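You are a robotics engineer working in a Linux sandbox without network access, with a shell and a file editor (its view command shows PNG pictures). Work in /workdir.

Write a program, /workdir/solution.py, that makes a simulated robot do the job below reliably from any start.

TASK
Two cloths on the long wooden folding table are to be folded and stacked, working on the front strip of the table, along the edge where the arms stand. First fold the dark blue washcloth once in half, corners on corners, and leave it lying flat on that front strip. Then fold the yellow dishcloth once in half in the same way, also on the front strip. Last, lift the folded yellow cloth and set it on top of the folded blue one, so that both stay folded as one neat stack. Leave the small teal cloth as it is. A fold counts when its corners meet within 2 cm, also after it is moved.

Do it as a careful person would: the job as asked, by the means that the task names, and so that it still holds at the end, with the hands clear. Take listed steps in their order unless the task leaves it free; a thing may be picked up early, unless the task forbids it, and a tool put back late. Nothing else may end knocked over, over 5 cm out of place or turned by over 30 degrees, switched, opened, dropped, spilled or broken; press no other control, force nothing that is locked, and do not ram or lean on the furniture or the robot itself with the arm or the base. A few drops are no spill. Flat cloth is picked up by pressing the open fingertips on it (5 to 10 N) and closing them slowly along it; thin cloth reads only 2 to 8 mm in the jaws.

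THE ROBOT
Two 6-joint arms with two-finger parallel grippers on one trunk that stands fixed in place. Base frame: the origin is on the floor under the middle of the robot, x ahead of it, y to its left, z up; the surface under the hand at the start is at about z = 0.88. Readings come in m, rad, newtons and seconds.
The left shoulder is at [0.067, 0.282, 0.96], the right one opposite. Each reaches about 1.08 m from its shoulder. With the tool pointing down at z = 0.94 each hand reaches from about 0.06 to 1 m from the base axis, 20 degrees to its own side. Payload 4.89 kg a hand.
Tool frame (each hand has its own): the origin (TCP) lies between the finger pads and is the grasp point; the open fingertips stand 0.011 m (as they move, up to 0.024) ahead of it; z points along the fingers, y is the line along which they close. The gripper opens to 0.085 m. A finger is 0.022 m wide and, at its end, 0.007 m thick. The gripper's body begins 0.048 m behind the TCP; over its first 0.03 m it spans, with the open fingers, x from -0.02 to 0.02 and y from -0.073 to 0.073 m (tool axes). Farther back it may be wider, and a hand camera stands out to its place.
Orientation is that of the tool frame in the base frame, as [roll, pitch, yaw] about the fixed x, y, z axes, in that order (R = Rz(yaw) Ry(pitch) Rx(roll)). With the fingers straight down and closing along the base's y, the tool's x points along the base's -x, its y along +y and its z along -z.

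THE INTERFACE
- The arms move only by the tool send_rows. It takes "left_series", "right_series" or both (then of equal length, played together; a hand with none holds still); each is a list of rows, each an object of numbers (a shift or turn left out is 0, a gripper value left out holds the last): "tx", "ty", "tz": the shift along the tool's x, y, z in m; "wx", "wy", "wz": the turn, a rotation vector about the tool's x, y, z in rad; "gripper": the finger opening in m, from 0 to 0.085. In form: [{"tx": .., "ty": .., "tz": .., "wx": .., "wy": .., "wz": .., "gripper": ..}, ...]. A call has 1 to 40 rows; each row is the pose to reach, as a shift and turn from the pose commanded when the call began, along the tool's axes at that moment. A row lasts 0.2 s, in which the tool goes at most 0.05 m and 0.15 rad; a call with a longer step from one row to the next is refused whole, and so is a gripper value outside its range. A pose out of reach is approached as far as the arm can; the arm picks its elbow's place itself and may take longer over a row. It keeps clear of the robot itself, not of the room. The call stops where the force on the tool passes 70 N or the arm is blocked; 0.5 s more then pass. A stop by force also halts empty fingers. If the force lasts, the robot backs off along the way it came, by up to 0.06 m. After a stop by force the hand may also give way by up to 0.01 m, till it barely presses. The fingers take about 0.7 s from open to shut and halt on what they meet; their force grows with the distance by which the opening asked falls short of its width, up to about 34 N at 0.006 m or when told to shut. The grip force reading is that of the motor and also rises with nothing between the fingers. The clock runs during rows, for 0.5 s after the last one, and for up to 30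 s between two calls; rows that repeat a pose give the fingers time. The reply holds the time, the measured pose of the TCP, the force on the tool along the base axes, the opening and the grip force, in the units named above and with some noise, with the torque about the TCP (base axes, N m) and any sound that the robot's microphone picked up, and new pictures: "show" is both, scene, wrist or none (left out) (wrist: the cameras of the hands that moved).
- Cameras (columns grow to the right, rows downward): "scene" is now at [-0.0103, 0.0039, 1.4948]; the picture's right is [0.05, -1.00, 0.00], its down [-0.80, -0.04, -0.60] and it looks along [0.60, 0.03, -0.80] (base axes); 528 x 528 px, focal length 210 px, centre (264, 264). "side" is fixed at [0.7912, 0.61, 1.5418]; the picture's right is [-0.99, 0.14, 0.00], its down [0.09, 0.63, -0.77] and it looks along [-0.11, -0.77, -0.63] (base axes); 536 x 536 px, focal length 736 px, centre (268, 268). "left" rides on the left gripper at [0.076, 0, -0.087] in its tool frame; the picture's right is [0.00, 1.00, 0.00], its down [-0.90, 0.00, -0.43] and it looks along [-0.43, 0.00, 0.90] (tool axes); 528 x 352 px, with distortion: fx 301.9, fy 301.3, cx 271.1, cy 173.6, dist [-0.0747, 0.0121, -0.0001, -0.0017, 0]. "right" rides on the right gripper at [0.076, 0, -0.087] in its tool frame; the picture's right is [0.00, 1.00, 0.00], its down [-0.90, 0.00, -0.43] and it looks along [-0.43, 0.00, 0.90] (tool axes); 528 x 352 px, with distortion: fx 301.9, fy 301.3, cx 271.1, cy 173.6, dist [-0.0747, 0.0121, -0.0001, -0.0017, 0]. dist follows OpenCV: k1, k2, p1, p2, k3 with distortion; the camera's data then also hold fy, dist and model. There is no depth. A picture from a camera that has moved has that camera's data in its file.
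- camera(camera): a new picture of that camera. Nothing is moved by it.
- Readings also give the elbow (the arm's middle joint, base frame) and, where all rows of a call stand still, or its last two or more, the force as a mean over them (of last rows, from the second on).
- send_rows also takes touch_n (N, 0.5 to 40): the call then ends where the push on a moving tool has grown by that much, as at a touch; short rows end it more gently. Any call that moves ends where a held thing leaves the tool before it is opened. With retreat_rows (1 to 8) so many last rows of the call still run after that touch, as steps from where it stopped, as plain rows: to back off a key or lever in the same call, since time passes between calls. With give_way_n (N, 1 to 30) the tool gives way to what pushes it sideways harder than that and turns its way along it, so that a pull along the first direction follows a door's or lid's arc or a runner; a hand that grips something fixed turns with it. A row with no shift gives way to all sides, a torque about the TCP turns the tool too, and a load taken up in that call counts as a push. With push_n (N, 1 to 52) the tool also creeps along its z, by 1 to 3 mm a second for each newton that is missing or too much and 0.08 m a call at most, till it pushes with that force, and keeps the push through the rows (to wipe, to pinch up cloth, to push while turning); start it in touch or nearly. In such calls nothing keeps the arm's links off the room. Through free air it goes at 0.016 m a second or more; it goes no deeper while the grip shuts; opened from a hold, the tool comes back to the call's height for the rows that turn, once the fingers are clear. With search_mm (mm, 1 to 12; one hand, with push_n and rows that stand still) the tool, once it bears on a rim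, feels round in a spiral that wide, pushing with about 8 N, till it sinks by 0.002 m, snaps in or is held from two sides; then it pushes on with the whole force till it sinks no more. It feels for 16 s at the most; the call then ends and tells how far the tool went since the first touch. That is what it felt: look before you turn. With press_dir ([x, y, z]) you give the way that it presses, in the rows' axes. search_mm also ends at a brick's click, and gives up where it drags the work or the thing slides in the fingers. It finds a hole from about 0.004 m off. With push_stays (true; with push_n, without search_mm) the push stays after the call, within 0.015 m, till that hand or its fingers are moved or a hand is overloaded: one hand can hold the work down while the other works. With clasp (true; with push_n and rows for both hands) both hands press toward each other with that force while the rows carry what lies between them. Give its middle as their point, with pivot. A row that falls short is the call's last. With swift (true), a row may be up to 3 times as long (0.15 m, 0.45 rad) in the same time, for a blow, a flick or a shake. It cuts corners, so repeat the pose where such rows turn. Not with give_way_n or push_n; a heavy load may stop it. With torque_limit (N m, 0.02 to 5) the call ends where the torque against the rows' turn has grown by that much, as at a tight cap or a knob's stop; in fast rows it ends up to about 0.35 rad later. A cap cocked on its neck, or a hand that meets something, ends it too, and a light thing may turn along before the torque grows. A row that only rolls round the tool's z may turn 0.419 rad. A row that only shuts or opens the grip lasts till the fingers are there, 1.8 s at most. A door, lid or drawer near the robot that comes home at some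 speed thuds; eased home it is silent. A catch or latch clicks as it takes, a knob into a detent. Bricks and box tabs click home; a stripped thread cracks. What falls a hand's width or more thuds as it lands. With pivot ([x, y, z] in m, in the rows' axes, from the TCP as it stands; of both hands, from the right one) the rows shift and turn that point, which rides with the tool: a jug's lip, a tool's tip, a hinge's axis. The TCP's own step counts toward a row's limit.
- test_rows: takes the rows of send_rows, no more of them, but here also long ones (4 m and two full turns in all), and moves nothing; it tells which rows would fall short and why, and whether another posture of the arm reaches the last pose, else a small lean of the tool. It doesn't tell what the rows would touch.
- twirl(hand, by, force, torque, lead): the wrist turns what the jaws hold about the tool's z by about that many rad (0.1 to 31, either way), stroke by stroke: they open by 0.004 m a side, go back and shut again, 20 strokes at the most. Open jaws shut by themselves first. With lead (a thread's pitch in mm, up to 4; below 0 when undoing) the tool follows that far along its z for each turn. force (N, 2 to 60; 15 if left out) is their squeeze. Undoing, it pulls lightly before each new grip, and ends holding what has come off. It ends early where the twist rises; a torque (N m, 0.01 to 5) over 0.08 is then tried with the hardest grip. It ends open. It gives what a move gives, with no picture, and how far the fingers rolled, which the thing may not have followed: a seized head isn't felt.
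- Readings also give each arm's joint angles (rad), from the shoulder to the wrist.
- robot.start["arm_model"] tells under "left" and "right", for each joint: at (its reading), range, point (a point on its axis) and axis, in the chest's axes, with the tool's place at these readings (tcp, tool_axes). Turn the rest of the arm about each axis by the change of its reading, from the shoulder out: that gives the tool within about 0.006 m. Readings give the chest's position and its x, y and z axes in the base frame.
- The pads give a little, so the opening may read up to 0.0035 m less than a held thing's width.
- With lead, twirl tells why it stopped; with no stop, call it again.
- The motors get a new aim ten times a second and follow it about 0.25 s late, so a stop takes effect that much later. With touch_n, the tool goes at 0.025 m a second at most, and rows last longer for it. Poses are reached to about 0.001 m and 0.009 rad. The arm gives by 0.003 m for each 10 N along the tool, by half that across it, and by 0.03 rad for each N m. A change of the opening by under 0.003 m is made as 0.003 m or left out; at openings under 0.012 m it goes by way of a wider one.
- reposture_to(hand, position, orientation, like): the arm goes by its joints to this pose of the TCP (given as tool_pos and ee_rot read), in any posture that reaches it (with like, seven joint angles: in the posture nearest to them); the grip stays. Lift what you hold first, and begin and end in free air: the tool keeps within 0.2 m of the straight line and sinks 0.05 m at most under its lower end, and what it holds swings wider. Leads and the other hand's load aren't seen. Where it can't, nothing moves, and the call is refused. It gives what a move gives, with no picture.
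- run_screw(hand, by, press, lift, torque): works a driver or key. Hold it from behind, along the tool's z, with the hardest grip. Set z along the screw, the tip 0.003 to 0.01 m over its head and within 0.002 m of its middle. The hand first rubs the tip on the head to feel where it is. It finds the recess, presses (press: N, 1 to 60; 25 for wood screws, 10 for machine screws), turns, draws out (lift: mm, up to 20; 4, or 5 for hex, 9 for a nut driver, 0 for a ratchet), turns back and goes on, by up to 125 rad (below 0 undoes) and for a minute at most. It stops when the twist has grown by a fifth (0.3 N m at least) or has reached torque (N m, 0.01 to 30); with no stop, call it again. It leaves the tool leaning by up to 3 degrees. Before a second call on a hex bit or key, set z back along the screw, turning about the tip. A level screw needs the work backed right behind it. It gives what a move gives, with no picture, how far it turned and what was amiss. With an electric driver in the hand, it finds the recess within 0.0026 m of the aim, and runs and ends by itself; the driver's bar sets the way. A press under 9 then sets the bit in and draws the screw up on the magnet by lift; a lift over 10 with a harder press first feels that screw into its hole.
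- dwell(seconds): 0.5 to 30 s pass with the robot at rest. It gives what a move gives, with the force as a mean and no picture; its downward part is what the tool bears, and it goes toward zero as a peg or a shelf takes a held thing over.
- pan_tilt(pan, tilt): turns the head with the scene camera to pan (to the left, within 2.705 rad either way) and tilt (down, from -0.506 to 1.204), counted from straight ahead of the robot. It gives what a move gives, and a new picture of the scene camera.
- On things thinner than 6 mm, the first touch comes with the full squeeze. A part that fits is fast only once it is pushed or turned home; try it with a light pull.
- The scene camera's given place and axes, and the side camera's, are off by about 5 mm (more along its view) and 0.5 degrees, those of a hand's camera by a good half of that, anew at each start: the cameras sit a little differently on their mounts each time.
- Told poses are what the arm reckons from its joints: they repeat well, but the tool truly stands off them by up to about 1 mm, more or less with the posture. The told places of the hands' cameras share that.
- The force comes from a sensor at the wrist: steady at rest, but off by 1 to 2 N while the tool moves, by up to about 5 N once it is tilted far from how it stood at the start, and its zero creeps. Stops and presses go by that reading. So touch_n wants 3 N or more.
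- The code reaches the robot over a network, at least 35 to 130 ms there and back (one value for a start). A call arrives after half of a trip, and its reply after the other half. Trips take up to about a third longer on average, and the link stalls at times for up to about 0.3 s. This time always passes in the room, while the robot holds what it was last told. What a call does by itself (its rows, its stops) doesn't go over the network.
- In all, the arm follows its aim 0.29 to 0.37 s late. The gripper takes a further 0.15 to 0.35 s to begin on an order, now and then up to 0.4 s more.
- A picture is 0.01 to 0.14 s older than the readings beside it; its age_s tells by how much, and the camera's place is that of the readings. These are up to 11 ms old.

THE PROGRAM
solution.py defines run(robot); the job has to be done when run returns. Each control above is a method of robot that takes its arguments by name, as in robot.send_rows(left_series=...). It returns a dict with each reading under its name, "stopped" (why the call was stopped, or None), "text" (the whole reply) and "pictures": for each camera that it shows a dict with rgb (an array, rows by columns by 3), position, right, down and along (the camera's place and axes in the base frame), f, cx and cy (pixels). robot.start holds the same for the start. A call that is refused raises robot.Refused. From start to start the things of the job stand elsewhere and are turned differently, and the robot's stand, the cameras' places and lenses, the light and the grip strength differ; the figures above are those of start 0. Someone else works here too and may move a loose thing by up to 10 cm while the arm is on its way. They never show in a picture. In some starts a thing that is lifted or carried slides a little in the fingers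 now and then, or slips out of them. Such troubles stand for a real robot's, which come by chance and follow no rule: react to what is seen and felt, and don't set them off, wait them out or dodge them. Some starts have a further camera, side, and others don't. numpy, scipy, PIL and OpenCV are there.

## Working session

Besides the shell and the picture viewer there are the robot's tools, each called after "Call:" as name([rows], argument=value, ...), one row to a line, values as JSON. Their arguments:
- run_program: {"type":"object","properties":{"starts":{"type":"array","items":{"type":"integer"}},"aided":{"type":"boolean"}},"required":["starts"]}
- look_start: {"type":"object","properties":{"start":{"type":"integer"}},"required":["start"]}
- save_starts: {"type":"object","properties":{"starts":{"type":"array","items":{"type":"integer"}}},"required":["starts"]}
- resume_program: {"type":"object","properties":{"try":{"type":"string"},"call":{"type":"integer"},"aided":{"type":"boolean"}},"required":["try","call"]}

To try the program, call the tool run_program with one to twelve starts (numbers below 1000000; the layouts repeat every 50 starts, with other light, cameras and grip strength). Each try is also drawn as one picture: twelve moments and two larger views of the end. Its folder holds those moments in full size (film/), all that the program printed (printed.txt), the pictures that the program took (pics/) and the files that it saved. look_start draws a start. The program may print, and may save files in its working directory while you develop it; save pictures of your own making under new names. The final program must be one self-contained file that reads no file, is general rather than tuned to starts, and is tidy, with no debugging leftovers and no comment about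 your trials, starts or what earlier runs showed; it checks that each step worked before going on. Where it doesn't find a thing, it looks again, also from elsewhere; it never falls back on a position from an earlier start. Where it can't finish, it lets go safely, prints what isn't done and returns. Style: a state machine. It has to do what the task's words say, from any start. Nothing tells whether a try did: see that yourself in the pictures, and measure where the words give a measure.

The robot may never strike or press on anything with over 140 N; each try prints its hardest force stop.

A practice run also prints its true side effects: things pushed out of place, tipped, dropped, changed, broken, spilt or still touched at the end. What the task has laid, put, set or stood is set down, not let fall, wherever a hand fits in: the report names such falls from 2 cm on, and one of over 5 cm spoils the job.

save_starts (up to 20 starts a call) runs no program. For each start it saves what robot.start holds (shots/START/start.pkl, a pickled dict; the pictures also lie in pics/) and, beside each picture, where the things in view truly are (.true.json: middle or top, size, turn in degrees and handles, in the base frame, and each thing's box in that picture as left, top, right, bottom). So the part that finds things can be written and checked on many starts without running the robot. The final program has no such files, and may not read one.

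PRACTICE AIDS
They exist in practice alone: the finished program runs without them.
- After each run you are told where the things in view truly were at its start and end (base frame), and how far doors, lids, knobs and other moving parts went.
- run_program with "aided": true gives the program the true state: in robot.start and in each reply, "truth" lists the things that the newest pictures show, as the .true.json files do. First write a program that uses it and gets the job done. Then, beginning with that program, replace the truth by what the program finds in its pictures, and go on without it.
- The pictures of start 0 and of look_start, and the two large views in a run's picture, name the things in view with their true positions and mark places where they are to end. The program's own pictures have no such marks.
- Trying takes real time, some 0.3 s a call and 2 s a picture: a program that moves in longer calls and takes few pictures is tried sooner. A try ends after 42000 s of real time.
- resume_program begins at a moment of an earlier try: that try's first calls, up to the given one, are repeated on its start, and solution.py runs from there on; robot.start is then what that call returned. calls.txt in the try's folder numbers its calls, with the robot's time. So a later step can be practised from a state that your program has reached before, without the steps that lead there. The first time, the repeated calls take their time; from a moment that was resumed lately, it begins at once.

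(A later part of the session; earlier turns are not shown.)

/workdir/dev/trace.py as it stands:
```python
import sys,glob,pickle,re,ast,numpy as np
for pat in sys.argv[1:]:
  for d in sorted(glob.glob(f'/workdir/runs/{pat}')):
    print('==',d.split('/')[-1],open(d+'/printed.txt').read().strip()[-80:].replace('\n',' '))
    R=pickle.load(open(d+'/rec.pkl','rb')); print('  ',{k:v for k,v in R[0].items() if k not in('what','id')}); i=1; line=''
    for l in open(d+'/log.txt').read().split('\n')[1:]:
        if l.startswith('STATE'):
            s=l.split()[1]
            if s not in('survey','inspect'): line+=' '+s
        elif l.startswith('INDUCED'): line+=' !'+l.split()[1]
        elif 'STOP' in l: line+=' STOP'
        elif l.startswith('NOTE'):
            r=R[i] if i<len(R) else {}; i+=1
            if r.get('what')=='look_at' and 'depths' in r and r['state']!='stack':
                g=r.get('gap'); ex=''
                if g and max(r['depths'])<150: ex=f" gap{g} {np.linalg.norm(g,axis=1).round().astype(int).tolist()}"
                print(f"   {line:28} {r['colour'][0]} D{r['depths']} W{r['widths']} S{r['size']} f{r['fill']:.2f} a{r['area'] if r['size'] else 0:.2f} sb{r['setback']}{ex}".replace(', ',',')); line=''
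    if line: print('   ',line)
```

Call:
run_program(starts=[0,1,2,3,4,5,6,7,8,9], aided=true)

```text
start 0: the program ran to its end; ended at 308 s after 196 calls; force stops 0; side effects: none; picture: runs/018_start0/film.png
truly, at the start (base frame, m): blue washcloth middle [0.528, 0.038, 0.883], its own corners [[0.421, 0.135, 0.883], [0.429, -0.063, 0.883], [0.628, -0.055, 0.884], [0.62, 0.142, 0.884]], 100% lying open; folding table front top [0.495, 0.04, 0.88], turned -90.0 degrees; yellow dishcloth middle [0.528, -0.262, 0.881], its own corners [[0.434, -0.168, 0.881], [0.421, -0.336, 0.881], [0.617, -0.352, 0.883], [0.631, -0.185, 0.881]], 100% lying open; sponge middle [0.625, 0.37, 0.896]; stain brush middle [0.625, 0.24, 0.897], turned -80.0 degrees; kitchen scale tare button middle [0.664, -0.385, 0.899], slid to -0.0 (shut 0.0, open 0.002); dosing cup middle [0.735, 0.41, 0.91], turned -90.0 degrees; kitchen scale middle [0.75, -0.33, 0.889], turned -90.0 degrees; brass door key middle [0.785, 0.245, 0.881], turned -70.0 degrees; sock drawer middle [0.597, -0.18, 0.75], slid to -0.0 (shut 0.0, open 0.336); teal baby washcloth middle [0.699, 0.577, 0.883], its own corners [[0.627, 0.649, 0.884], [0.629, 0.511, 0.883], [0.766, 0.508, 0.885], [0.765, 0.646, 0.883]], 100% lying open; stain kit drawer middle [0.597, 0.26, 0.75], slid to 0.0 (shut 0.0, open 0.336); detergent pump middle [1.017, 0.34, 1.046], slid to -0.0 (shut 0.0, open 0.018); clothes peg leg middle [0.933, -0.233, 0.889], turned to -0.0 degrees (shut 0.0, open 22.0); clothes peg middle [0.935, -0.222, 0.889], turned 0.0 degrees; clothes peg middle [0.935, -0.256, 0.889], turned 0.0 degrees
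truly, at the end (base frame, m): blue washcloth middle [0.492, 0.032, 0.887], its own corners [[0.44, 0.129, 0.897], [0.445, -0.067, 0.895], [0.453, -0.063, 0.887], [0.452, 0.133, 0.884]], 52% lying open; folding table front top [0.495, 0.04, 0.88], turned -90.0 degrees; yellow dishcloth middle [0.468, -0.264, 0.885], its own corners [[0.435, -0.178, 0.887], [0.428, -0.343, 0.889], [0.429, -0.339, 0.884], [0.444, -0.176, 0.886]], 44% lying open; stain brush middle [0.625, 0.24, 0.897], turned -80.0 degrees; sponge middle [0.625, 0.37, 0.896]; kitchen scale tare button middle [0.664, -0.385, 0.899], slid to -0.0 (shut 0.0, open 0.002); kitchen scale middle [0.75, -0.33, 0.889], turned -90.0 degrees; dosing cup middle [0.735, 0.41, 0.91], turned -90.0 degrees; stain kit drawer middle [0.597, 0.26, 0.75], slid to 0.0 (shut 0.0, open 0.336); sock drawer middle [0.597, -0.18, 0.75], slid to -0.0 (shut 0.0, open 0.336)
truly, parts that move: kitchen scale tare button slides from 0 (shut) to 2 (open) mm: -0 at the start, -0 to -0 on the way, -0 at the end; sock drawer slides from 0 (shut) to 336 (open) mm: -0 at the start, -0 to -0 on the way, -0 at the end; stain kit drawer slides from 0 (shut) to 336 (open) mm: 0 at the start, 0 to 0 on the way, 0 at the end; detergent pump slides from 0 (shut) to 18 (open) mm: -0 at the start, -0 to -0 on the way, -0 at the end; clothes peg leg turns from 0 (shut) to 22 (open) degrees: -0 at the start, -0 to -0 on the way, -0 at the end; softener pump slides from 0 (shut) to 18 (open) mm: -0 at the start, -0 to -0 on the way, -0 at the end; clothes peg leg turns from 0 (shut) to 22 (open) degrees: -0 at the start, -0 to -0 on the way, -0 at the end; clothes peg leg turns from 0 (shut) to 22 (open) degrees: -0 at the start, -0 to -0 on the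 way, -0 at the end
Not done: stack (too many tries at 'grasp_crease').

start 1: the program ran to its end; ended at 176 s after 108 calls; force stops 0; side effects: none; picture: runs/018_start1/film.png
truly, at the start (base frame, m): blue washcloth middle [0.578, 0.088, 0.883], its own corners [[0.471, 0.185, 0.883], [0.479, -0.013, 0.883], [0.678, -0.005, 0.884], [0.67, 0.192, 0.884]], 100% lying open; folding table front top [0.545, 0.09, 0.88], turned -90.0 degrees; yellow dishcloth middle [0.578, -0.212, 0.881], its own corners [[0.484, -0.118, 0.881], [0.471, -0.286, 0.881], [0.667, -0.302, 0.883], [0.681, -0.135, 0.881]], 100% lying open; sponge middle [0.586, 0.42, 0.896]; dosing cup middle [0.696, 0.46, 0.91], turned -90.0 degrees; stain brush middle [0.586, 0.29, 0.897], turned -80.0 degrees; kitchen scale tare button middle [0.714, -0.335, 0.899], slid to -0.0 (shut 0.0, open 0.002); brass door key middle [0.835, 0.295, 0.881], turned -70.0 degrees; kitchen scale middle [0.8, -0.28, 0.889], turned -90.0 degrees; teal baby washcloth middle [0.749, 0.627, 0.883], its own corners [[0.677, 0.699, 0.884], [0.679, 0.561, 0.883], [0.816, 0.558, 0.885], [0.815, 0.696, 0.883]], 100% lying open; sock drawer middle [0.647, -0.13, 0.75], slid to -0.0 (shut 0.0, open 0.336); stain kit drawer middle [0.647, 0.31, 0.75], slid to 0.0 (shut 0.0, open 0.336)
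truly, at the end (base frame, m): blue washcloth middle [0.523, 0.087, 0.888], its own corners [[0.49, 0.186, 0.891], [0.492, -0.009, 0.891], [0.497, -0.011, 0.883], [0.501, 0.185, 0.883]], 46% lying open; folding table front top [0.545, 0.09, 0.88], turned -90.0 degrees; yellow dishcloth middle [0.512, 0.084, 0.898], its own corners [[0.488, 0.167, 0.899], [0.491, 0.001, 0.901], [0.468, 0.005, 0.891], [0.471, 0.169, 0.89]], 45% lying open; stain brush middle [0.586, 0.29, 0.897], turned -80.0 degrees; kitchen scale tare button middle [0.714, -0.335, 0.899], slid to -0.0 (shut 0.0, open 0.002); sponge middle [0.586, 0.42, 0.896]; kitchen scale middle [0.8, -0.28, 0.889], turned -90.0 degrees; dosing cup middle [0.696, 0.46, 0.91], turned -90.0 degrees; brass door key middle [0.835, 0.295, 0.881], turned -70.0 degrees; sock drawer middle [0.647, -0.13, 0.75], slid to -0.0 (shut 0.0, open 0.336); stain kit drawer middle [0.647, 0.31, 0.75], slid to 0.0 (shut 0.0, open 0.336)
truly, parts that move: kitchen scale tare button slides from 0 (shut) to 2 (open) mm: -0 at the start, -0 to -0 on the way, -0 at the end; sock drawer slides from 0 (shut) to 336 (open) mm: -0 at the start, -0 to -0 on the way, -0 at the end; stain kit drawer slides from 0 (shut) to 336 (open) mm: 0 at the start, 0 to 0 on the way, 0 at the end; softener pump slides from 0 (shut) to 18 (open) mm: -0 at the start, -0 to -0 on the way, -0 at the end; clothes peg leg turns from 0 (shut) to 22 (open) degrees: -0 at the start, -0 to -0 on the way, -0 at the end; clothes peg leg turns from 0 (shut) to 22 (open) degrees: -0 at the start, -0 to -0 on the way, -0 at the end; spare pacs drawer slides from 0 (shut) to 336 (open) mm: 0 at the start, 0 to 0 on the way, 0 at the end; clothes peg leg turns from 0 (shut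) to 22 (open) degrees: -0 at the start, -0 to -0 on the way, -0 at the end

start 2: the program ran to its end; ended at 135 s after 84 calls; force stops 0; side effects: none; picture: runs/018_start2/film.png
truly, at the start (base frame, m): blue washcloth middle [0.628, 0.088, 0.883], its own corners [[0.521, 0.185, 0.883], [0.529, -0.013, 0.883], [0.728, -0.005, 0.884], [0.72, 0.192, 0.884]], 100% lying open; folding table front top [0.595, 0.09, 0.88], turned -90.0 degrees; yellow dishcloth middle [0.628, -0.212, 0.881], its own corners [[0.534, -0.118, 0.881], [0.521, -0.286, 0.881], [0.717, -0.302, 0.883], [0.731, -0.135, 0.881]], 100% lying open; kitchen scale tare button middle [0.764, -0.335, 0.899], slid to -0.0 (shut 0.0, open 0.002); kitchen scale middle [0.85, -0.28, 0.889], turned -90.0 degrees; stain brush middle [0.625, 0.29, 0.897], turned -80.0 degrees; sponge middle [0.625, 0.42, 0.896]; dosing cup middle [0.735, 0.46, 0.91], turned -90.0 degrees; sock drawer middle [0.697, -0.13, 0.75], slid to -0.0 (shut 0.0, open 0.336); hand crank washer lid middle [0.941, -0.57, 1.056], turned to -0.0 degrees (shut 0.0, open 105.0); hand washer crank middle [0.95, -0.585, 1.001], turned to -0.0 degrees (shut 0.0, open 360.0); clothes peg leg middle [1.033, -0.251, 0.889], turned to -0.0 degrees (shut 0.0, open 22.0); clothes peg middle [1.035, -0.24, 0.889], turned 0.0 degrees; hand crank washer middle [0.961, -0.57, 0.967], turned -90.0 degrees; clothes peg leg middle [1.033, -0.217, 0.889], turned to -0.0 degrees (shut 0.0, open 22.0); clothes peg middle [1.035, -0.206, 0.889], turned 0.0 degrees
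truly, at the end (base frame, m): blue washcloth middle [0.585, 0.104, 0.891], its own corners [[0.56, 0.2, 0.883], [0.586, 0.073, 0.883], [0.564, -0.012, 0.889], [0.501, 0.174, 0.888]], 55% lying open; folding table front top [0.595, 0.09, 0.88], turned -90.0 degrees; yellow dishcloth middle [0.673, -0.217, 0.889], its own corners [[0.656, -0.19, 0.886], [0.662, -0.29, 0.881], [0.683, -0.286, 0.912], [0.664, -0.128, 0.883]], 40% lying open; stain brush middle [0.625, 0.29, 0.897], turned -80.0 degrees; sponge middle [0.625, 0.42, 0.896]; kitchen scale tare button middle [0.764, -0.335, 0.899], slid to -0.0 (shut 0.0, open 0.002); dosing cup middle [0.735, 0.46, 0.91], turned -90.0 degrees; kitchen scale middle [0.85, -0.28, 0.889], turned -90.0 degrees; sock drawer middle [0.697, -0.13, 0.75], slid to -0.0 (shut 0.0, open 0.336); stain kit drawer middle [0.697, 0.31, 0.75], slid to 0.0 (shut 0.0, open 0.336); brass door key middle [0.885, 0.295, 0.881], turned -70.0 degrees
truly, parts that move: kitchen scale tare button slides from 0 (shut) to 2 (open) mm: -0 at the start, -0 to -0 on the way, -0 at the end; sock drawer slides from 0 (shut) to 336 (open) mm: -0 at the start, -0 to -0 on the way, -0 at the end; hand crank washer lid turns from 0 (shut) to 105 (open) degrees: -0 at the start, -0 to -0 on the way, -0 at the end; hand washer crank turns from 0 (shut) to 360 (open) degrees: -0 at the start, -0 to -0 on the way, -0 at the end; clothes peg leg turns from 0 (shut) to 22 (open) degrees: -0 at the start, -0 to -0 on the way, -0 at the end; clothes peg leg turns from 0 (shut) to 22 (open) degrees: -0 at the start, -0 to -0 on the way, -0 at the end; stain kit drawer slides from 0 (shut) to 336 (open) mm: 0 at the start, 0 to 0 on the way, 0 at the end; softener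 pump slides from 0 (shut) to 18 (open) mm: -0 at the start, -0 to -0 on the way, -0 at the end
Not done: fold yellow, stack (row 1 steps farther than a row can; nothing moved).

start 3: the program ran to its end; ended at 198 s after 125 calls; force stops 0; side effects: none; picture: runs/018_start3/film.png
truly, at the start (base frame, m): blue washcloth middle [0.578, 0.038, 0.883], its own corners [[0.471, 0.135, 0.883], [0.479, -0.063, 0.883], [0.678, -0.055, 0.884], [0.67, 0.142, 0.884]], 100% lying open; folding table front top [0.545, 0.04, 0.88], turned -90.0 degrees; yellow dishcloth middle [0.578, -0.262, 0.881], its own corners [[0.484, -0.168, 0.881], [0.471, -0.336, 0.881], [0.667, -0.352, 0.883], [0.681, -0.185, 0.881]], 100% lying open; kitchen scale tare button middle [0.714, -0.385, 0.899], slid to -0.0 (shut 0.0, open 0.002); stain brush middle [0.577, 0.24, 0.897], turned -80.0 degrees; kitchen scale middle [0.8, -0.33, 0.889], turned -90.0 degrees; sponge middle [0.577, 0.37, 0.896]; dosing cup middle [0.687, 0.41, 0.91], turned -90.0 degrees; sock drawer middle [0.647, -0.18, 0.75], slid to -0.0 (shut 0.0, open 0.336); hand crank washer lid middle [0.891, -0.62, 1.056], turned to -0.0 degrees (shut 0.0, open 105.0); clothes peg leg middle [0.983, -0.301, 0.889], turned to -0.0 degrees (shut 0.0, open 22.0); clothes peg middle [0.985, -0.29, 0.889], turned 0.0 degrees; clothes peg leg middle [0.983, -0.267, 0.889], turned to -0.0 degrees (shut 0.0, open 22.0); clothes peg middle [0.985, -0.256, 0.889], turned 0.0 degrees; clothes peg leg middle [0.983, -0.233, 0.889], turned to -0.0 degrees (shut 0.0, open 22.0); peg tray middle [0.985, -0.245, 0.892], turned -90.0 degrees
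truly, at the end (base frame, m): blue washcloth middle [0.523, 0.036, 0.887], its own corners [[0.475, 0.135, 0.883], [0.482, -0.062, 0.883], [0.477, -0.062, 0.894], [0.473, 0.135, 0.895]], 55% lying open; folding table front top [0.545, 0.04, 0.88], turned -90.0 degrees; yellow dishcloth middle [0.604, -0.268, 0.889], its own corners [[0.602, -0.176, 0.881], [0.56, -0.338, 0.881], [0.567, -0.345, 0.889], [0.603, -0.186, 0.888]], 30% lying open; stain brush middle [0.577, 0.24, 0.897], turned -80.0 degrees; sponge middle [0.577, 0.37, 0.896]; dosing cup middle [0.687, 0.41, 0.91], turned -90.0 degrees; kitchen scale tare button middle [0.714, -0.385, 0.899], slid to -0.0 (shut 0.0, open 0.002); kitchen scale middle [0.8, -0.33, 0.889], turned -90.0 degrees; brass door key middle [0.835, 0.245, 0.881], turned -70.0 degrees; sock drawer middle [0.647, -0.18, 0.75], slid to -0.0 (shut 0.0, open 0.336); stain kit drawer middle [0.647, 0.26, 0.75], slid to 0.0 (shut 0.0, open 0.336)
truly, parts that move: kitchen scale tare button slides from 0 (shut) to 2 (open) mm: -0 at the start, -0 to -0 on the way, -0 at the end; sock drawer slides from 0 (shut) to 336 (open) mm: -0 at the start, -0 to -0 on the way, -0 at the end; hand crank washer lid turns from 0 (shut) to 105 (open) degrees: -0 at the start, -0 to -0 on the way, -0 at the end; clothes peg leg turns from 0 (shut) to 22 (open) degrees: -0 at the start, -0 to -0 on the way, -0 at the end; clothes peg leg turns from 0 (shut) to 22 (open) degrees: -0 at the start, -0 to -0 on the way, -0 at the end; clothes peg leg turns from 0 (shut) to 22 (open) degrees: -0 at the start, -0 to -0 on the way, -0 at the end; stain kit drawer slides from 0 (shut) to 336 (open) mm: 0 at the start, 0 to 0 on the way, 0 at the end; spare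 pacs drawer slides from 0 (shut) to 336 (open) mm: 0 at the start, 0 to 0 on the way, 0 at the end
Not done: fold yellow, stack (row 1 steps farther than a row can; nothing moved).

start 4: the program ran to its end; ended at 174 s after 120 calls; force stops 0; side effects: none; picture: runs/018_start4/film.png
truly, at the start (base frame, m): blue washcloth middle [0.628, 0.088, 0.883], its own corners [[0.521, 0.185, 0.883], [0.529, -0.013, 0.883], [0.728, -0.005, 0.884], [0.72, 0.192, 0.884]], 100% lying open; folding table front top [0.595, 0.09, 0.88], turned -90.0 degrees; yellow dishcloth middle [0.628, -0.212, 0.881], its own corners [[0.534, -0.118, 0.881], [0.521, -0.286, 0.881], [0.717, -0.302, 0.883], [0.731, -0.135, 0.881]], 100% lying open; stain brush middle [0.659, 0.29, 0.897], turned -80.0 degrees; kitchen scale tare button middle [0.764, -0.335, 0.899], slid to -0.0 (shut 0.0, open 0.002); sponge middle [0.659, 0.42, 0.896]; kitchen scale middle [0.85, -0.28, 0.889], turned -90.0 degrees; sock drawer middle [0.697, -0.13, 0.75], slid to -0.0 (shut 0.0, open 0.336); dosing cup middle [0.769, 0.46, 0.91], turned -90.0 degrees
truly, at the end (base frame, m): blue washcloth middle [0.561, 0.081, 0.886], its own corners [[0.535, 0.191, 0.883], [0.485, 0.001, 0.883], [0.497, 0.001, 0.889], [0.547, 0.185, 0.892]], 53% lying open; folding table front top [0.595, 0.09, 0.88], turned -90.0 degrees; yellow dishcloth middle [0.556, 0.086, 0.897], its own corners [[0.55, 0.177, 0.905], [0.509, 0.017, 0.905], [0.503, 0.016, 0.901], [0.537, 0.177, 0.894]], 44% lying open; stain brush middle [0.659, 0.29, 0.897], turned -80.0 degrees; sponge middle [0.659, 0.42, 0.896]; kitchen scale tare button middle [0.764, -0.335, 0.899], slid to -0.0 (shut 0.0, open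 0.002); kitchen scale middle [0.85, -0.28, 0.889], turned -90.0 degrees; dosing cup middle [0.769, 0.46, 0.91], turned -90.0 degrees; sock drawer middle [0.697, -0.13, 0.75], slid to -0.0 (shut 0.0, open 0.336); stain kit drawer middle [0.697, 0.31, 0.75], slid to 0.0 (shut 0.0, open 0.336); brass door key middle [0.885, 0.295, 0.881], turned -70.0 degrees
truly, parts that move: kitchen scale tare button slides from 0 (shut) to 2 (open) mm: -0 at the start, -0 to -0 on the way, -0 at the end; sock drawer slides from 0 (shut) to 336 (open) mm: -0 at the start, -0 to -0 on the way, -0 at the end; stain kit drawer slides from 0 (shut) to 336 (open) mm: 0 at the start, 0 to 0 on the way, 0 at the end; clothes peg leg turns from 0 (shut) to 22 (open) degrees: -0 at the start, -0 to -0 on the way, -0 at the end; clothes peg leg turns from 0 (shut) to 22 (open) degrees: -0 at the start, -0 to -0 on the way, -0 at the end; clothes peg leg turns from 0 (shut) to 22 (open) degrees: -0 at the start, -0 to -0 on the way, -0 at the end; spare pacs drawer slides from 0 (shut) to 336 (open) mm: 0 at the start, 0 to 0 on the way, 0 at the end; clothes peg leg turns from 0 (shut) to 22 (open) degrees: -0 at the start, -0 to -0 on the way, -0 at the end

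start 5: the program ran to its end; ended at 227 s after 137 calls; force stops 0; side effects: none; picture: runs/018_start5/film.png
truly, at the start (base frame, m): blue washcloth middle [0.578, 0.038, 0.883], its own corners [[0.471, 0.135, 0.883], [0.479, -0.063, 0.883], [0.678, -0.055, 0.884], [0.67, 0.142, 0.884]], 100% lying open; folding table front top [0.545, 0.04, 0.88], turned -90.0 degrees; yellow dishcloth middle [0.578, -0.262, 0.881], its own corners [[0.484, -0.168, 0.881], [0.471, -0.336, 0.881], [0.667, -0.352, 0.883], [0.681, -0.185, 0.881]], 100% lying open; stain brush middle [0.672, 0.24, 0.897], turned -80.0 degrees; sponge middle [0.672, 0.37, 0.896]; brass door key middle [0.835, 0.245, 0.881], turned -70.0 degrees; dosing cup middle [0.782, 0.41, 0.91], turned -90.0 degrees; stain kit drawer middle [0.647, 0.26, 0.75], slid to 0.0 (shut 0.0, open 0.336); kitchen scale tare button middle [0.714, -0.385, 0.899], slid to -0.0 (shut 0.0, open 0.002); sock drawer middle [0.647, -0.18, 0.75], slid to -0.0 (shut 0.0, open 0.336); kitchen scale middle [0.8, -0.33, 0.889], turned -90.0 degrees; laundry soap bar middle [1.0, 0.07, 0.898], turned -90.0 degrees; softener pump middle [1.067, 0.19, 1.046], slid to -0.0 (shut 0.0, open 0.018); soap dish middle [1.0, 0.07, 0.886], turned -90.0 degrees; teal baby washcloth middle [0.749, 0.577, 0.883], its own corners [[0.677, 0.649, 0.884], [0.679, 0.511, 0.883], [0.816, 0.508, 0.885], [0.815, 0.646, 0.883]], 100% lying open; detergent pump middle [1.067, 0.34, 1.046], slid to -0.0 (shut 0.0, open 0.018)
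truly, at the end (base frame, m): blue washcloth middle [0.535, 0.035, 0.887], its own corners [[0.482, 0.133, 0.898], [0.486, -0.062, 0.898], [0.496, -0.061, 0.887], [0.496, 0.136, 0.885]], 53% lying open; folding table front top [0.545, 0.04, 0.88], turned -90.0 degrees; yellow dishcloth middle [0.63, -0.253, 0.887], its own corners [[0.65, -0.167, 0.881], [0.649, -0.334, 0.881], [0.611, -0.332, 0.901], [0.616, -0.172, 0.892]], 34% lying open; stain brush middle [0.672, 0.24, 0.897], turned -80.0 degrees; sponge middle [0.672, 0.37, 0.896]; kitchen scale tare button middle [0.714, -0.385, 0.899], slid to -0.0 (shut 0.0, open 0.002); kitchen scale middle [0.8, -0.33, 0.889], turned -90.0 degrees; dosing cup middle [0.782, 0.41, 0.91], turned -90.0 degrees; brass door key middle [0.835, 0.245, 0.881], turned -70.0 degrees; sock drawer middle [0.647, -0.18, 0.75], slid to -0.0 (shut 0.0, open 0.336); stain kit drawer middle [0.647, 0.26, 0.75], slid to 0.0 (shut 0.0, open 0.336)
truly, parts that move: stain kit drawer slides from 0 (shut) to 336 (open) mm: 0 at the start, 0 to 0 on the way, 0 at the end; kitchen scale tare button slides from 0 (shut) to 2 (open) mm: -0 at the start, -0 to -0 on the way, -0 at the end; sock drawer slides from 0 (shut) to 336 (open) mm: -0 at the start, -0 to -0 on the way, -0 at the end; softener pump slides from 0 (shut) to 18 (open) mm: -0 at the start, -0 to -0 on the way, -0 at the end; detergent pump slides from 0 (shut) to 18 (open) mm: -0 at the start, -0 to -0 on the way, -0 at the end; clothes peg leg turns from 0 (shut) to 22 (open) degrees: -0 at the start, -0 to -0 on the way, -0 at the end; clothes peg leg turns from 0 (shut) to 22 (open) degrees: -0 at the start, -0 to -0 on the way, -0 at the end; clothes peg leg turns from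 0 (shut) to 22 (open) degrees: -0 at the start, -0 to -0 on the way, -0 at the end
Not done: fold yellow, stack (row 1 steps farther than a row can; nothing moved).

start 6: the program ran to its end; ended at 253 s after 151 calls; force stops 0; side effects: none; picture: runs/018_start6/film.png
truly, at the start (base frame, m): blue washcloth middle [0.578, 0.038, 0.883], its own corners [[0.471, 0.135, 0.883], [0.479, -0.063, 0.883], [0.678, -0.055, 0.884], [0.67, 0.142, 0.884]], 100% lying open; folding table front top [0.545, 0.04, 0.88], turned -90.0 degrees; yellow dishcloth middle [0.578, -0.262, 0.881], its own corners [[0.484, -0.168, 0.881], [0.471, -0.336, 0.881], [0.667, -0.352, 0.883], [0.681, -0.185, 0.881]], 100% lying open; stain brush middle [0.609, 0.24, 0.897], turned -80.0 degrees; sponge middle [0.609, 0.37, 0.896]; kitchen scale tare button middle [0.714, -0.385, 0.899], slid to -0.0 (shut 0.0, open 0.002); dosing cup middle [0.719, 0.41, 0.91], turned -90.0 degrees; kitchen scale middle [0.8, -0.33, 0.889], turned -90.0 degrees; sock drawer middle [0.647, -0.18, 0.75], slid to -0.0 (shut 0.0, open 0.336); brass door key middle [0.835, 0.245, 0.881], turned -70.0 degrees; stain kit drawer middle [0.647, 0.26, 0.75], slid to 0.0 (shut 0.0, open 0.336)
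truly, at the end (base frame, m): blue washcloth middle [0.522, 0.037, 0.888], its own corners [[0.485, 0.134, 0.894], [0.494, -0.06, 0.894], [0.505, -0.06, 0.883], [0.469, 0.121, 0.883]], 46% lying open; folding table front top [0.545, 0.04, 0.88], turned -90.0 degrees; yellow dishcloth middle [0.531, 0.041, 0.9], its own corners [[0.51, 0.125, 0.896], [0.514, -0.042, 0.895], [0.489, -0.037, 0.907], [0.492, 0.123, 0.917]], 43% lying open; stain brush middle [0.609, 0.24, 0.897], turned -80.0 degrees; sponge middle [0.609, 0.37, 0.896]; kitchen scale tare button middle [0.714, -0.385, 0.899], slid to -0.0 (shut 0.0, open 0.002); dosing cup middle [0.719, 0.41, 0.91], turned -90.0 degrees; kitchen scale middle [0.8, -0.33, 0.889], turned -90.0 degrees; brass door key middle [0.835, 0.245, 0.881], turned -70.0 degrees; stain kit drawer middle [0.647, 0.26, 0.75], slid to 0.0 (shut 0.0, open 0.336); sock drawer middle [0.647, -0.18, 0.75], slid to -0.0 (shut 0.0, open 0.336)
truly, parts that move: kitchen scale tare button slides from 0 (shut) to 2 (open) mm: -0 at the start, -0 to -0 on the way, -0 at the end; sock drawer slides from 0 (shut) to 336 (open) mm: -0 at the start, -0 to -0 on the way, -0 at the end; stain kit drawer slides from 0 (shut) to 336 (open) mm: 0 at the start, 0 to 0 on the way, 0 at the end; softener pump slides from 0 (shut) to 18 (open) mm: -0 at the start, -0 to -0 on the way, -0 at the end; clothes peg leg turns from 0 (shut) to 22 (open) degrees: -0 at the start, -0 to -0 on the way, -0 at the end; clothes peg leg turns from 0 (shut) to 22 (open) degrees: -0 at the start, -0 to -0 on the way, -0 at the end; clothes peg leg turns from 0 (shut) to 22 (open) degrees: -0 at the start, -0 to -0 on the way, -0 at the end; spare pacs drawer slides from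 0 (shut) to 336 (open) mm: 0 at the start, 0 to 0 on the way, 0 at the end

start 7: the program ran to its end; ended at 161 s after 100 calls; force stops 0; side effects: none; picture: runs/018_start7/film.png
truly, at the start (base frame, m): blue washcloth middle [0.628, -0.012, 0.883], its own corners [[0.521, 0.085, 0.883], [0.529, -0.113, 0.883], [0.728, -0.105, 0.884], [0.72, 0.092, 0.884]], 100% lying open; folding table front top [0.595, -0.01, 0.88], turned -90.0 degrees; yellow dishcloth middle [0.628, -0.312, 0.881], its own corners [[0.534, -0.218, 0.881], [0.521, -0.386, 0.881], [0.717, -0.402, 0.883], [0.731, -0.235, 0.881]], 100% lying open; kitchen scale tare button middle [0.764, -0.435, 0.899], slid to -0.0 (shut 0.0, open 0.002); kitchen scale middle [0.85, -0.38, 0.889], turned -90.0 degrees; sock drawer middle [0.697, -0.23, 0.75], slid to -0.0 (shut 0.0, open 0.336); stain brush middle [0.812, 0.19, 0.897], turned -80.0 degrees; sponge middle [0.812, 0.32, 0.896]; stain kit drawer middle [0.697, 0.21, 0.75], slid to 0.0 (shut 0.0, open 0.336); brass door key middle [0.885, 0.195, 0.881], turned -70.0 degrees
truly, at the end (base frame, m): blue washcloth middle [0.585, -0.015, 0.887], its own corners [[0.525, 0.077, 0.899], [0.548, -0.116, 0.894], [0.555, -0.115, 0.888], [0.532, 0.08, 0.884]], 52% lying open; folding table front top [0.595, -0.01, 0.88], turned -90.0 degrees; yellow dishcloth middle [0.699, -0.225, 0.889], its own corners [[0.685, -0.135, 0.881], [0.709, -0.298, 0.881], [0.709, -0.305, 0.897], [0.682, -0.143, 0.892]], 39% lying open; stain brush middle [0.812, 0.19, 0.897], turned -80.0 degrees; sponge middle [0.812, 0.32, 0.896]; kitchen scale tare button middle [0.764, -0.435, 0.899], slid to -0.0 (shut 0.0, open 0.002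); sock drawer middle [0.697, -0.23, 0.75], slid to -0.0 (shut 0.0, open 0.336); stain kit drawer middle [0.697, 0.21, 0.75], slid to 0.0 (shut 0.0, open 0.336); kitchen scale middle [0.85, -0.38, 0.889], turned -90.0 degrees; brass door key middle [0.885, 0.195, 0.881], turned -70.0 degrees
truly, parts that move: kitchen scale tare button slides from 0 (shut) to 2 (open) mm: -0 at the start, -0 to -0 on the way, -0 at the end; sock drawer slides from 0 (shut) to 336 (open) mm: -0 at the start, -0 to -0 on the way, -0 at the end; stain kit drawer slides from 0 (shut) to 336 (open) mm: 0 at the start, 0 to 0 on the way, 0 at the end; softener pump slides from 0 (shut) to 18 (open) mm: -0 at the start, -0 to -0 on the way, -0 at the end; clothes peg leg turns from 0 (shut) to 22 (open) degrees: -0 at the start, -0 to -0 on the way, -0 at the end; spare pacs drawer slides from 0 (shut) to 336 (open) mm: 0 at the start, 0 to 0 on the way, 0 at the end; clothes peg leg turns from 0 (shut) to 22 (open) degrees: -0 at the start, -0 to -0 on the way, -0 at the end; clothes peg leg turns from 0 (shut) to 22 (open) degrees: -0 at the start, -0 to -0 on the way, -0 at the end
Not done: fold yellow, stack (row 1 steps farther than a row can; nothing moved).

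start 8: the program ran to its end; ended at 256 s after 168 calls; force stops 0; side effects: none; picture: runs/018_start8/film.png
truly, at the start (base frame, m): blue washcloth middle [0.578, 0.088, 0.883], its own corners [[0.471, 0.185, 0.883], [0.479, -0.013, 0.883], [0.678, -0.005, 0.884], [0.67, 0.192, 0.884]], 100% lying open; folding table front top [0.545, 0.09, 0.88], turned -90.0 degrees; yellow dishcloth middle [0.578, -0.212, 0.881], its own corners [[0.484, -0.118, 0.881], [0.471, -0.286, 0.881], [0.667, -0.302, 0.883], [0.681, -0.135, 0.881]], 100% lying open; dosing cup middle [0.685, 0.46, 0.91], turned -90.0 degrees; sponge middle [0.575, 0.42, 0.896]; stain brush middle [0.575, 0.29, 0.897], turned -80.0 degrees; brass door key middle [0.835, 0.295, 0.881], turned -70.0 degrees; teal baby washcloth middle [0.749, 0.627, 0.883], its own corners [[0.677, 0.699, 0.884], [0.679, 0.561, 0.883], [0.816, 0.558, 0.885], [0.815, 0.696, 0.883]], 100% lying open; stain kit drawer middle [0.647, 0.31, 0.75], slid to 0.0 (shut 0.0, open 0.336); kitchen scale tare button middle [0.714, -0.335, 0.899], slid to -0.0 (shut 0.0, open 0.002); catch jug middle [0.947, 0.6, 0.928], turned -90.0 degrees; detergent pump middle [1.067, 0.39, 1.046], slid to -0.0 (shut 0.0, open 0.018); kitchen scale middle [0.8, -0.28, 0.889], turned -90.0 degrees; softener pump middle [1.067, 0.24, 1.046], slid to -0.0 (shut 0.0, open 0.018); sock drawer middle [0.647, -0.13, 0.75], slid to -0.0 (shut 0.0, open 0.336); detergent dispenser middle [1.09, 0.39, 0.95], turned -90.0 degrees
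truly, at the end (base frame, m): blue washcloth middle [0.522, 0.087, 0.886], its own corners [[0.474, 0.185, 0.883], [0.483, -0.012, 0.883], [0.474, -0.008, 0.895], [0.473, 0.188, 0.894]], 55% lying open; folding table front top [0.545, 0.09, 0.88], turned -90.0 degrees; yellow dishcloth middle [0.523, 0.088, 0.896], its own corners [[0.548, 0.171, 0.893], [0.541, 0.006, 0.895], [0.496, 0.006, 0.9], [0.492, 0.17, 0.899]], 36% lying open; stain brush middle [0.575, 0.29, 0.897], turned -80.0 degrees; kitchen scale tare button middle [0.714, -0.335, 0.899], slid to -0.0 (shut 0.0, open 0.002); sponge middle [0.575, 0.42, 0.896]; kitchen scale middle [0.8, -0.28, 0.889], turned -90.0 degrees; dosing cup middle [0.685, 0.46, 0.91], turned -90.0 degrees; brass door key middle [0.835, 0.295, 0.881], turned -70.0 degrees; stain kit drawer middle [0.647, 0.31, 0.75], slid to 0.0 (shut 0.0, open 0.336); sock drawer middle [0.647, -0.13, 0.75], slid to -0.0 (shut 0.0, open 0.336)
truly, parts that move: stain kit drawer slides from 0 (shut) to 336 (open) mm: 0 at the start, 0 to 0 on the way, 0 at the end; kitchen scale tare button slides from 0 (shut) to 2 (open) mm: -0 at the start, -0 to -0 on the way, -0 at the end; detergent pump slides from 0 (shut) to 18 (open) mm: -0 at the start, -0 to -0 on the way, -0 at the end; softener pump slides from 0 (shut) to 18 (open) mm: -0 at the start, -0 to -0 on the way, -0 at the end; sock drawer slides from 0 (shut) to 336 (open) mm: -0 at the start, -0 to -0 on the way, -0 at the end; spare pacs drawer slides from 0 (shut) to 336 (open) mm: 0 at the start, 0 to 0 on the way, 0 at the end; clothes peg leg turns from 0 (shut) to 22 (open) degrees: -0 at the start, -0 to -0 on the way, -0 at the end; clothes peg leg turns from 0 (shut)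 to 22 (open) degrees: -0 at the start, -0 to -0 on the way, -0 at the end
Not done: stack (too many tries at 'check_stack').

start 9: the program ran to its end; ended at 192 s after 129 calls; force stops 0; side effects: none; picture: runs/018_start9/film.png
truly, at the start (base frame, m): blue washcloth middle [0.528, 0.038, 0.883], its own corners [[0.421, 0.135, 0.883], [0.429, -0.063, 0.883], [0.628, -0.055, 0.884], [0.62, 0.142, 0.884]], 100% lying open; folding table front top [0.495, 0.04, 0.88], turned -90.0 degrees; yellow dishcloth middle [0.528, -0.262, 0.881], its own corners [[0.434, -0.168, 0.881], [0.421, -0.336, 0.881], [0.617, -0.352, 0.883], [0.631, -0.185, 0.881]], 100% lying open; sponge middle [0.606, 0.37, 0.896]; stain brush middle [0.606, 0.24, 0.897], turned -80.0 degrees; dosing cup middle [0.716, 0.41, 0.91], turned -90.0 degrees; brass door key middle [0.785, 0.245, 0.881], turned -70.0 degrees; kitchen scale tare button middle [0.664, -0.385, 0.899], slid to -0.0 (shut 0.0, open 0.002); teal baby washcloth middle [0.699, 0.577, 0.883], its own corners [[0.627, 0.649, 0.884], [0.629, 0.511, 0.883], [0.766, 0.508, 0.885], [0.765, 0.646, 0.883]], 100% lying open; kitchen scale middle [0.75, -0.33, 0.889], turned -90.0 degrees; stain kit drawer middle [0.597, 0.26, 0.75], slid to 0.0 (shut 0.0, open 0.336); sock drawer middle [0.597, -0.18, 0.75], slid to -0.0 (shut 0.0, open 0.336); detergent pump middle [1.017, 0.34, 1.046], slid to -0.0 (shut 0.0, open 0.018); catch jug middle [0.897, 0.55, 0.928], turned -90.0 degrees; softener pump middle [1.017, 0.19, 1.046], slid to -0.0 (shut 0.0, open 0.018)
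truly, at the end (base frame, m): blue washcloth middle [0.481, 0.031, 0.887], its own corners [[0.446, 0.141, 0.883], [0.399, -0.049, 0.883], [0.507, -0.052, 0.897], [0.471, 0.132, 0.905]], 53% lying open; folding table front top [0.495, 0.04, 0.88], turned -90.0 degrees; yellow dishcloth middle [0.471, 0.034, 0.9], its own corners [[0.452, 0.126, 0.909], [0.433, -0.032, 0.904], [0.426, -0.039, 0.894], [0.449, 0.124, 0.895]], 42% lying open; stain brush middle [0.606, 0.24, 0.897], turned -80.0 degrees; sponge middle [0.606, 0.37, 0.896]; kitchen scale tare button middle [0.664, -0.385, 0.899], slid to -0.0 (shut 0.0, open 0.002); kitchen scale middle [0.75, -0.33, 0.889], turned -90.0 degrees; dosing cup middle [0.716, 0.41, 0.91], turned -90.0 degrees; brass door key middle [0.785, 0.245, 0.881], turned -70.0 degrees; sock drawer middle [0.597, -0.18, 0.75], slid to -0.0 (shut 0.0, open 0.336); stain kit drawer middle [0.597, 0.26, 0.75], slid to 0.0 (shut 0.0, open 0.336)
truly, parts that move: kitchen scale tare button slides from 0 (shut) to 2 (open) mm: -0 at the start, -0 to -0 on the way, -0 at the end; stain kit drawer slides from 0 (shut) to 336 (open) mm: 0 at the start, 0 to 0 on the way, 0 at the end; sock drawer slides from 0 (shut) to 336 (open) mm: -0 at the start, -0 to -0 on the way, -0 at the end; detergent pump slides from 0 (shut) to 18 (open) mm: -0 at the start, -0 to -0 on the way, -0 at the end; softener pump slides from 0 (shut) to 18 (open) mm: -0 at the start, -0 to -0 on the way, -0 at the end; clothes peg leg turns from 0 (shut) to 22 (open) degrees: -0 at the start, -0 to -0 on the way, -0 at the end; clothes peg leg turns from 0 (shut) to 22 (open) degrees: -0 at the start, -0 to -0 on the way, -0 at the end; spare pacs drawer slides from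 0 (shut) to 336 (open) mm: 0 at the start, 0 to 0 on the way, 0 at the end
```

```bash
cd /workdir/runs; python3 ../dev/trace.py '018*' | cut -c1-150
```

```text
== 018_start0 Not done: stack (too many tries at 'grasp_crease').
   {'CASE': '', 'HOW': (0.03, 0.025)}
                                b D[197,194] W[192,191] S0 f0.94 a0.00 sb0
    fold !shortblue             b D[104,101] W[192,196] S[195,192] f0.96 a0.53 sb20 gap[[25,-1,9],[23,1,13]] [27,26]
    spread                      b D[196,193] W[189,191] S[195,192] f0.94 a1.03 sb0
    fold                        b D[100,98] W[189,196] S[195,192] f0.95 a0.51 sb0 gap[[11,4,-14],[7,3,-11]] [18,13]
    slide                       y D[196,194] W[165,165] S0 f0.95 a0.00 sb0
    fold !shortyellow           y D[98,96] W[165,170] S[195,165] f0.96 a0.52 sb0 gap[[52,-6,8],[57,-3,11]] [53,58]
                                y D[99,96] W[164,171] S[195,165] f0.96 a0.52 sb0 gap[[52,-6,8],[57,-3,11]] [53,58]
    grasp_crease stack check_stack y D[87,81] W[162,161] S[195,165] f0.93 a0.43 sb29 gap[[30,4,7],[18,8,7]] [31,21]
    unstack                     y D[86,84] W[164,165] S[195,165] f0.97 a0.44 sb30 gap[[31,0,10],[26,4,10]] [33,28]
    spread slide                y D[166,159] W[159,164] S[195,165] f0.92 a0.87 sb0
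    fold                        y D[84,74] W[160,167] S[195,165] f0.91 a0.43 sb0 gap[[9,2,-1],[1,4,-5]] [9,6]
                                y D[85,74] W[160,167] S[195,165] f0.91 a0.43 sb0 gap[[9,2,-1],[1,4,-5]] [9,6]
    grasp_crease                y D[84,75] W[160,167] S[195,165] f0.91 a0.43 sb0 gap[[9,2,-1],[1,4,-5]] [9,6]
    grasp_crease                y D[84,74] W[160,167] S[195,165] f0.91 a0.43 sb0 gap[[9,2,-1],[1,4,-5]] [9,6]
    grasp_crease                y D[84,74] W[160,167] S[195,165] f0.91 a0.43 sb0 gap[[9,2,-1],[1,4,-5]] [9,6]
== 018_start1 
   {'CASE': '', 'HOW': (-0.025, -0.025)}
                                b D[191,197] W[200,200] S0 f0.93 a0.00 sb0
    fold !shortblue             b D[104,109] W[197,204] S[194,200] f0.93 a0.58 sb0 gap[[-26,-3,1],[-28,-1,4]] [26,28]
    spread                      b D[75,84] W[195,201] S[194,200] f0.91 a0.42 sb0 gap[[12,-1,-7],[5,-2,-8]] [14,10]
    slide                       y D[192,197] W[173,174] S0 f0.94 a0.00 sb0
    fold !shortyellow           y D[104,107] W[173,178] S[194,173] f0.91 a0.59 sb0 gap[[-24,2,9],[-27,7,8]] [26,29]
    spread                      y D[71,68] W[176,178] S[194,173] f0.96 a0.37 sb0 gap[[10,-1,-2],[12,1,-3]] [10,12]
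                                y D[70,68] W[176,178] S[194,173] f0.96 a0.37 sb0 gap[[10,-1,-2],[12,1,-3]] [10,12]
    grasp_crease stack check_stack y D[73,81] W[167,173] S[194,173] f0.88 a0.42 sb0 gap[[-17,2,-9],[-23,4,-10]] [19,25]
== 018_start2 ot done: fold yellow, stack (row 1 steps farther than a row can; nothing moved).
   {'CASE': '', 'HOW': (0.045, 0.012)}
                                b D[191,199] W[195,194] S0 f0.94 a0.00 sb0
    fold !shortblue             b D[94,100] W[194,199] S[195,195] f0.92 a0.51 sb13 gap[[11,-1,8],[14,4,10]] [14,18]
    spread                      b D[89,104] W[189,195] S[195,195] f0.87 a0.54 sb0 gap[[-59,-26,5],[-22,-85,6]] [65,88]
    slide                       y D[191,198] W[167,167] S0 f0.94 a0.00 sb0
    fold !shortyellow           y D[94,101] W[168,174] S[194,167] f0.93 a0.53 sb23 gap[[21,-9,10],[24,-4,9]] [25,26]
     spread
== 018_start3 ot done: fold yellow, stack (row 1 steps farther than a row can; nothing moved).
   {'CASE': 'offcentre', 'HOW': ()}
                                b D[196,196] W[196,196] S0 f0.95 a0.00 sb0
    fold                        b D[99,99] W[195,202] S[196,196] f0.94 a0.53 sb0 gap[[-1,0,13],[-4,0,13]] [13,14]
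    slide                       y D[195,195] W[168,169] S0 f0.95 a0.00 sb0
    fold                        y D[93,94] W[170,174] S[195,168] f0.92 a0.53 sb0 gap[[-1,0,10],[-3,3,9]] [10,10]
                                y D[93,95] W[169,174] S[195,168] f0.92 a0.53 sb0 gap[[-1,0,10],[-3,3,9]] [10,10]
    grasp_crease stack !off check_stack y D[78,89] W[171,172] S[195,168] f0.89 a0.46 sb13 gap[[-1,-6,11],[16,-5,8]] [13,19]
    unstack stack check_stack   y D[72,96] W[164,173] S[195,168] f0.84 a0.45 sb20 gap[[-2,-7,9],[24,-12,13]] [12,30]
    unstack slide               y D[74,99] W[167,172] S[195,168] f0.83 a0.46 sb22 gap[[-4,-11,11],[25,-13,11]] [16,30]
     spread
== 018_start4 
   {'CASE': '', 'HOW': (0.012, 0.04)}
                                b D[198,195] W[195,195] S0 f0.95 a0.00 sb0
    fold !shortblue             b D[99,95] W[195,196] S[197,195] f0.94 a0.50 sb0 gap[[12,-7,10],[11,0,8]] [17,14]
    slide                       y D[197,194] W[168,169] S0 f0.94 a0.00 sb0
    fold !shortyellow           y D[103,96] W[168,173] S[195,168] f0.94 a0.53 sb27 gap[[29,2,9],[18,7,10]] [30,22]
    spread slide                y D[170,167] W[167,169] S[195,168] f0.96 a0.88 sb0
    fold                        y D[85,82] W[169,174] S[195,168] f0.94 a0.45 sb0 gap[[13,-4,-17],[13,-2,-11]] [22,17]
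                                y D[84,82] W[170,175] S[195,168] f0.94 a0.45 sb0 gap[[13,-4,-17],[13,-2,-11]] [22,17]
    grasp_crease stack check_stack y D[81,72] W[168,169] S[195,168] f0.90 a0.42 sb14 gap[[-13,0,-11],[-6,-1,-4]] [17,7]
== 018_start5 ot done: fold yellow, stack (row 1 steps farther than a row can; nothing moved).
   {'CASE': '', 'HOW': (0.03, 0.025)}
                                b D[195,196] W[188,188] S0 f0.95 a0.00 sb0
    fold !shortblue             b D[100,99] W[186,192] S[195,188] f0.96 a0.52 sb17 gap[[22,1,14],[16,2,12]] [26,20]
    spread                      b D[193,193] W[185,188] S[195,188] f0.94 a1.02 sb0
    fold                        b D[100,99] W[183,191] S[195,188] f0.94 a0.52 sb0 gap[[13,3,-15],[11,1,-10]] [20,15]
    slide                       y D[195,195] W[161,161] S0 f0.96 a0.00 sb0
    fold !shortyellow           y D[98,98] W[161,167] S[195,161] f0.96 a0.52 sb0 gap[[54,-8,4],[51,-5,5]] [55,51]
                                y D[98,97] W[161,166] S[195,161] f0.96 a0.53 sb0 gap[[54,-8,4],[51,-5,5]] [55,51]
    grasp_crease stack check_stack y D[80,86] W[159,160] S[195,161] f0.94 a0.43 sb21 gap[[21,0,7],[21,4,4]] [22,22]
    unstack                     y D[86,82] W[161,162] S[195,161] f0.96 a0.44 sb27 gap[[27,-4,10],[26,0,10]] [29,28]
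     spread
== 018_start6 
   {'CASE': '', 'HOW': (-0.025, -0.025)}
                                b D[200,198] W[193,191] S0 f0.94 a0.00 sb0
    fold !shortblue             b D[110,111] W[190,196] S[199,192] f0.92 a0.58 sb0 gap[[-28,0,4],[-30,1,7]] [28,31]
    spread                      b D[76,85] W[187,194] S[199,192] f0.91 a0.42 sb0 gap[[-18,-16,-10],[11,1,-11]] [26,16]
    slide                       y D[199,196] W[166,165] S0 f0.94 a0.00 sb0
    fold !shortyellow           y D[106,106] W[164,169] S[197,166] f0.91 a0.57 sb0 gap[[-22,1,9],[-26,4,8]] [24,27]
    spread                      y D[73,67] W[167,169] S[197,166] f0.94 a0.37 sb0 gap[[11,2,-1],[15,4,-2]] [11,16]
                                y D[73,67] W[167,168] S[197,166] f0.94 a0.37 sb0 gap[[11,2,-1],[15,4,-2]] [11,16]
    grasp_crease stack check_stack y D[62,81] W[157,164] S[197,166] f0.87 a0.40 sb0 gap[[-16,0,-4],[-25,2,-11]] [16,27]
    unstack slide               y D[87,93] W[164,164] S[197,166] f0.87 a0.47 sb7 gap[[-20,1,8],[-21,4,7]] [22,22]
    grasp_crease stack check_stack y D[77,83] W[158,162] S[197,166] f0.89 a0.41 sb6 gap[[-18,-2,21],[-25,5,12]] [28,28]
== 018_start7 ot done: fold yellow, stack (row 1 steps farther than a row can; nothing moved).
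   {'CASE': '', 'HOW': (0.045, 0.012)}
                                b D[195,194] W[197,196] S0 f0.95 a0.00 sb0
    fold !shortblue             b D[101,101] W[197,201] S[194,197] f0.95 a0.53 sb19 gap[[29,7,7],[19,8,12]] [31,24]
    spread                      b D[194,192] W[196,197] S[194,197] f0.94 a1.03 sb0
    fold                        b D[99,97] W[194,201] S[194,197] f0.96 a0.51 sb0 gap[[7,3,-15],[7,1,-6]] [17,9]
    slide                       y D[195,194] W[171,171] S0 f0.95 a0.00 sb0
    fold !shortyellow           y D[97,98] W[171,176] S[194,171] f0.96 a0.52 sb21 gap[[23,-1,10],[23,3,9]] [25,25]
     spread
== 018_start8 Not done: stack (too many tries at 'check_stack').
   {'CASE': 'offcentre', 'HOW': ()}
                                b D[198,194] W[190,190] S0 f0.94 a0.00 sb0
    fold                        b D[100,99] W[189,195] S[196,190] f0.93 a0.53 sb0 gap[[0,3,12],[-8,4,12]] [12,15]
    slide                       y D[197,192] W[162,164] S0 f0.94 a0.00 sb0
    fold                        y D[93,91] W[164,169] S[195,163] f0.90 a0.52 sb0 gap[[0,1,10],[-1,5,8]] [10,9]
                                y D[93,92] W[163,169] S[195,163] f0.91 a0.52 sb0 gap[[0,1,10],[-1,5,8]] [10,9]
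    grasp_crease stack !off check_stack y D[78,78] W[165,166] S[195,163] f0.88 a0.44 sb0 gap[[3,-1,11],[1,2,11]] [11,11]
    unstack stack check_stack   y D[100,94] W[161,165] S[195,163] f0.94 a0.51 sb22 gap[[24,-3,14],[24,-1,20]] [28,31]
    unstack check_stack         y D[99,92] W[162,166] S[195,163] f0.94 a0.51 sb21 gap[[22,-4,14],[23,-1,21]] [26,31]
    unstack check_stack         y D[99,90] W[162,166] S[195,163] f0.93 a0.50 sb21 gap[[22,-4,14],[22,-1,21]] [26,30]
    unstack slide               y D[101,100] W[163,168] S[195,163] f0.96 a0.53 sb27 gap[[21,-8,11],[28,-7,10]] [25,31]
    spread                      y D[67,69] W[163,167] S[195,163] f0.88 a0.38 sb11 gap[[-54,8,2],[-47,11,6]] [55,49]
                                y D[67,69] W[164,167] S[195,163] f0.88 a0.38 sb11 gap[[-54,8,2],[-47,11,6]] [55,49]
     grasp_crease stack
== 018_start9 
   {'CASE': '', 'HOW': (0.012, 0.04)}
                                b D[194,189] W[194,194] S0 f0.94 a0.00 sb0
    fold !shortblue             b D[98,92] W[193,196] S[191,194] f0.95 a0.51 sb0 gap[[15,-6,10],[98,-3,15]] [19,99]
    slide                       y D[193,188] W[167,168] S0 f0.95 a0.00 sb0
    fold !shortyellow           y D[99,93] W[168,172] S[190,168] f0.95 a0.52 sb32 gap[[32,0,11],[66,6,3]] [34,66]
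    spread slide                y D[179,178] W[163,168] S[190,168] f0.93 a0.99 sb0
    fold                        y D[89,86] W[169,175] S[190,168] f0.91 a0.49 sb0 gap[[-2,-1,-3],[-9,-6,-11]] [4,15]
    slide                       y D[89,86] W[169,174] S[190,168] f0.92 a0.49 sb0 gap[[-2,-1,-3],[-9,-6,-11]] [4,15]
    grasp_crease stack check_stack y D[74,65] W[167,167] S[190,168] f0.90 a0.41 sb0 gap[[-3,-2,-14],[-7,-7,-10]] [14,14]
```

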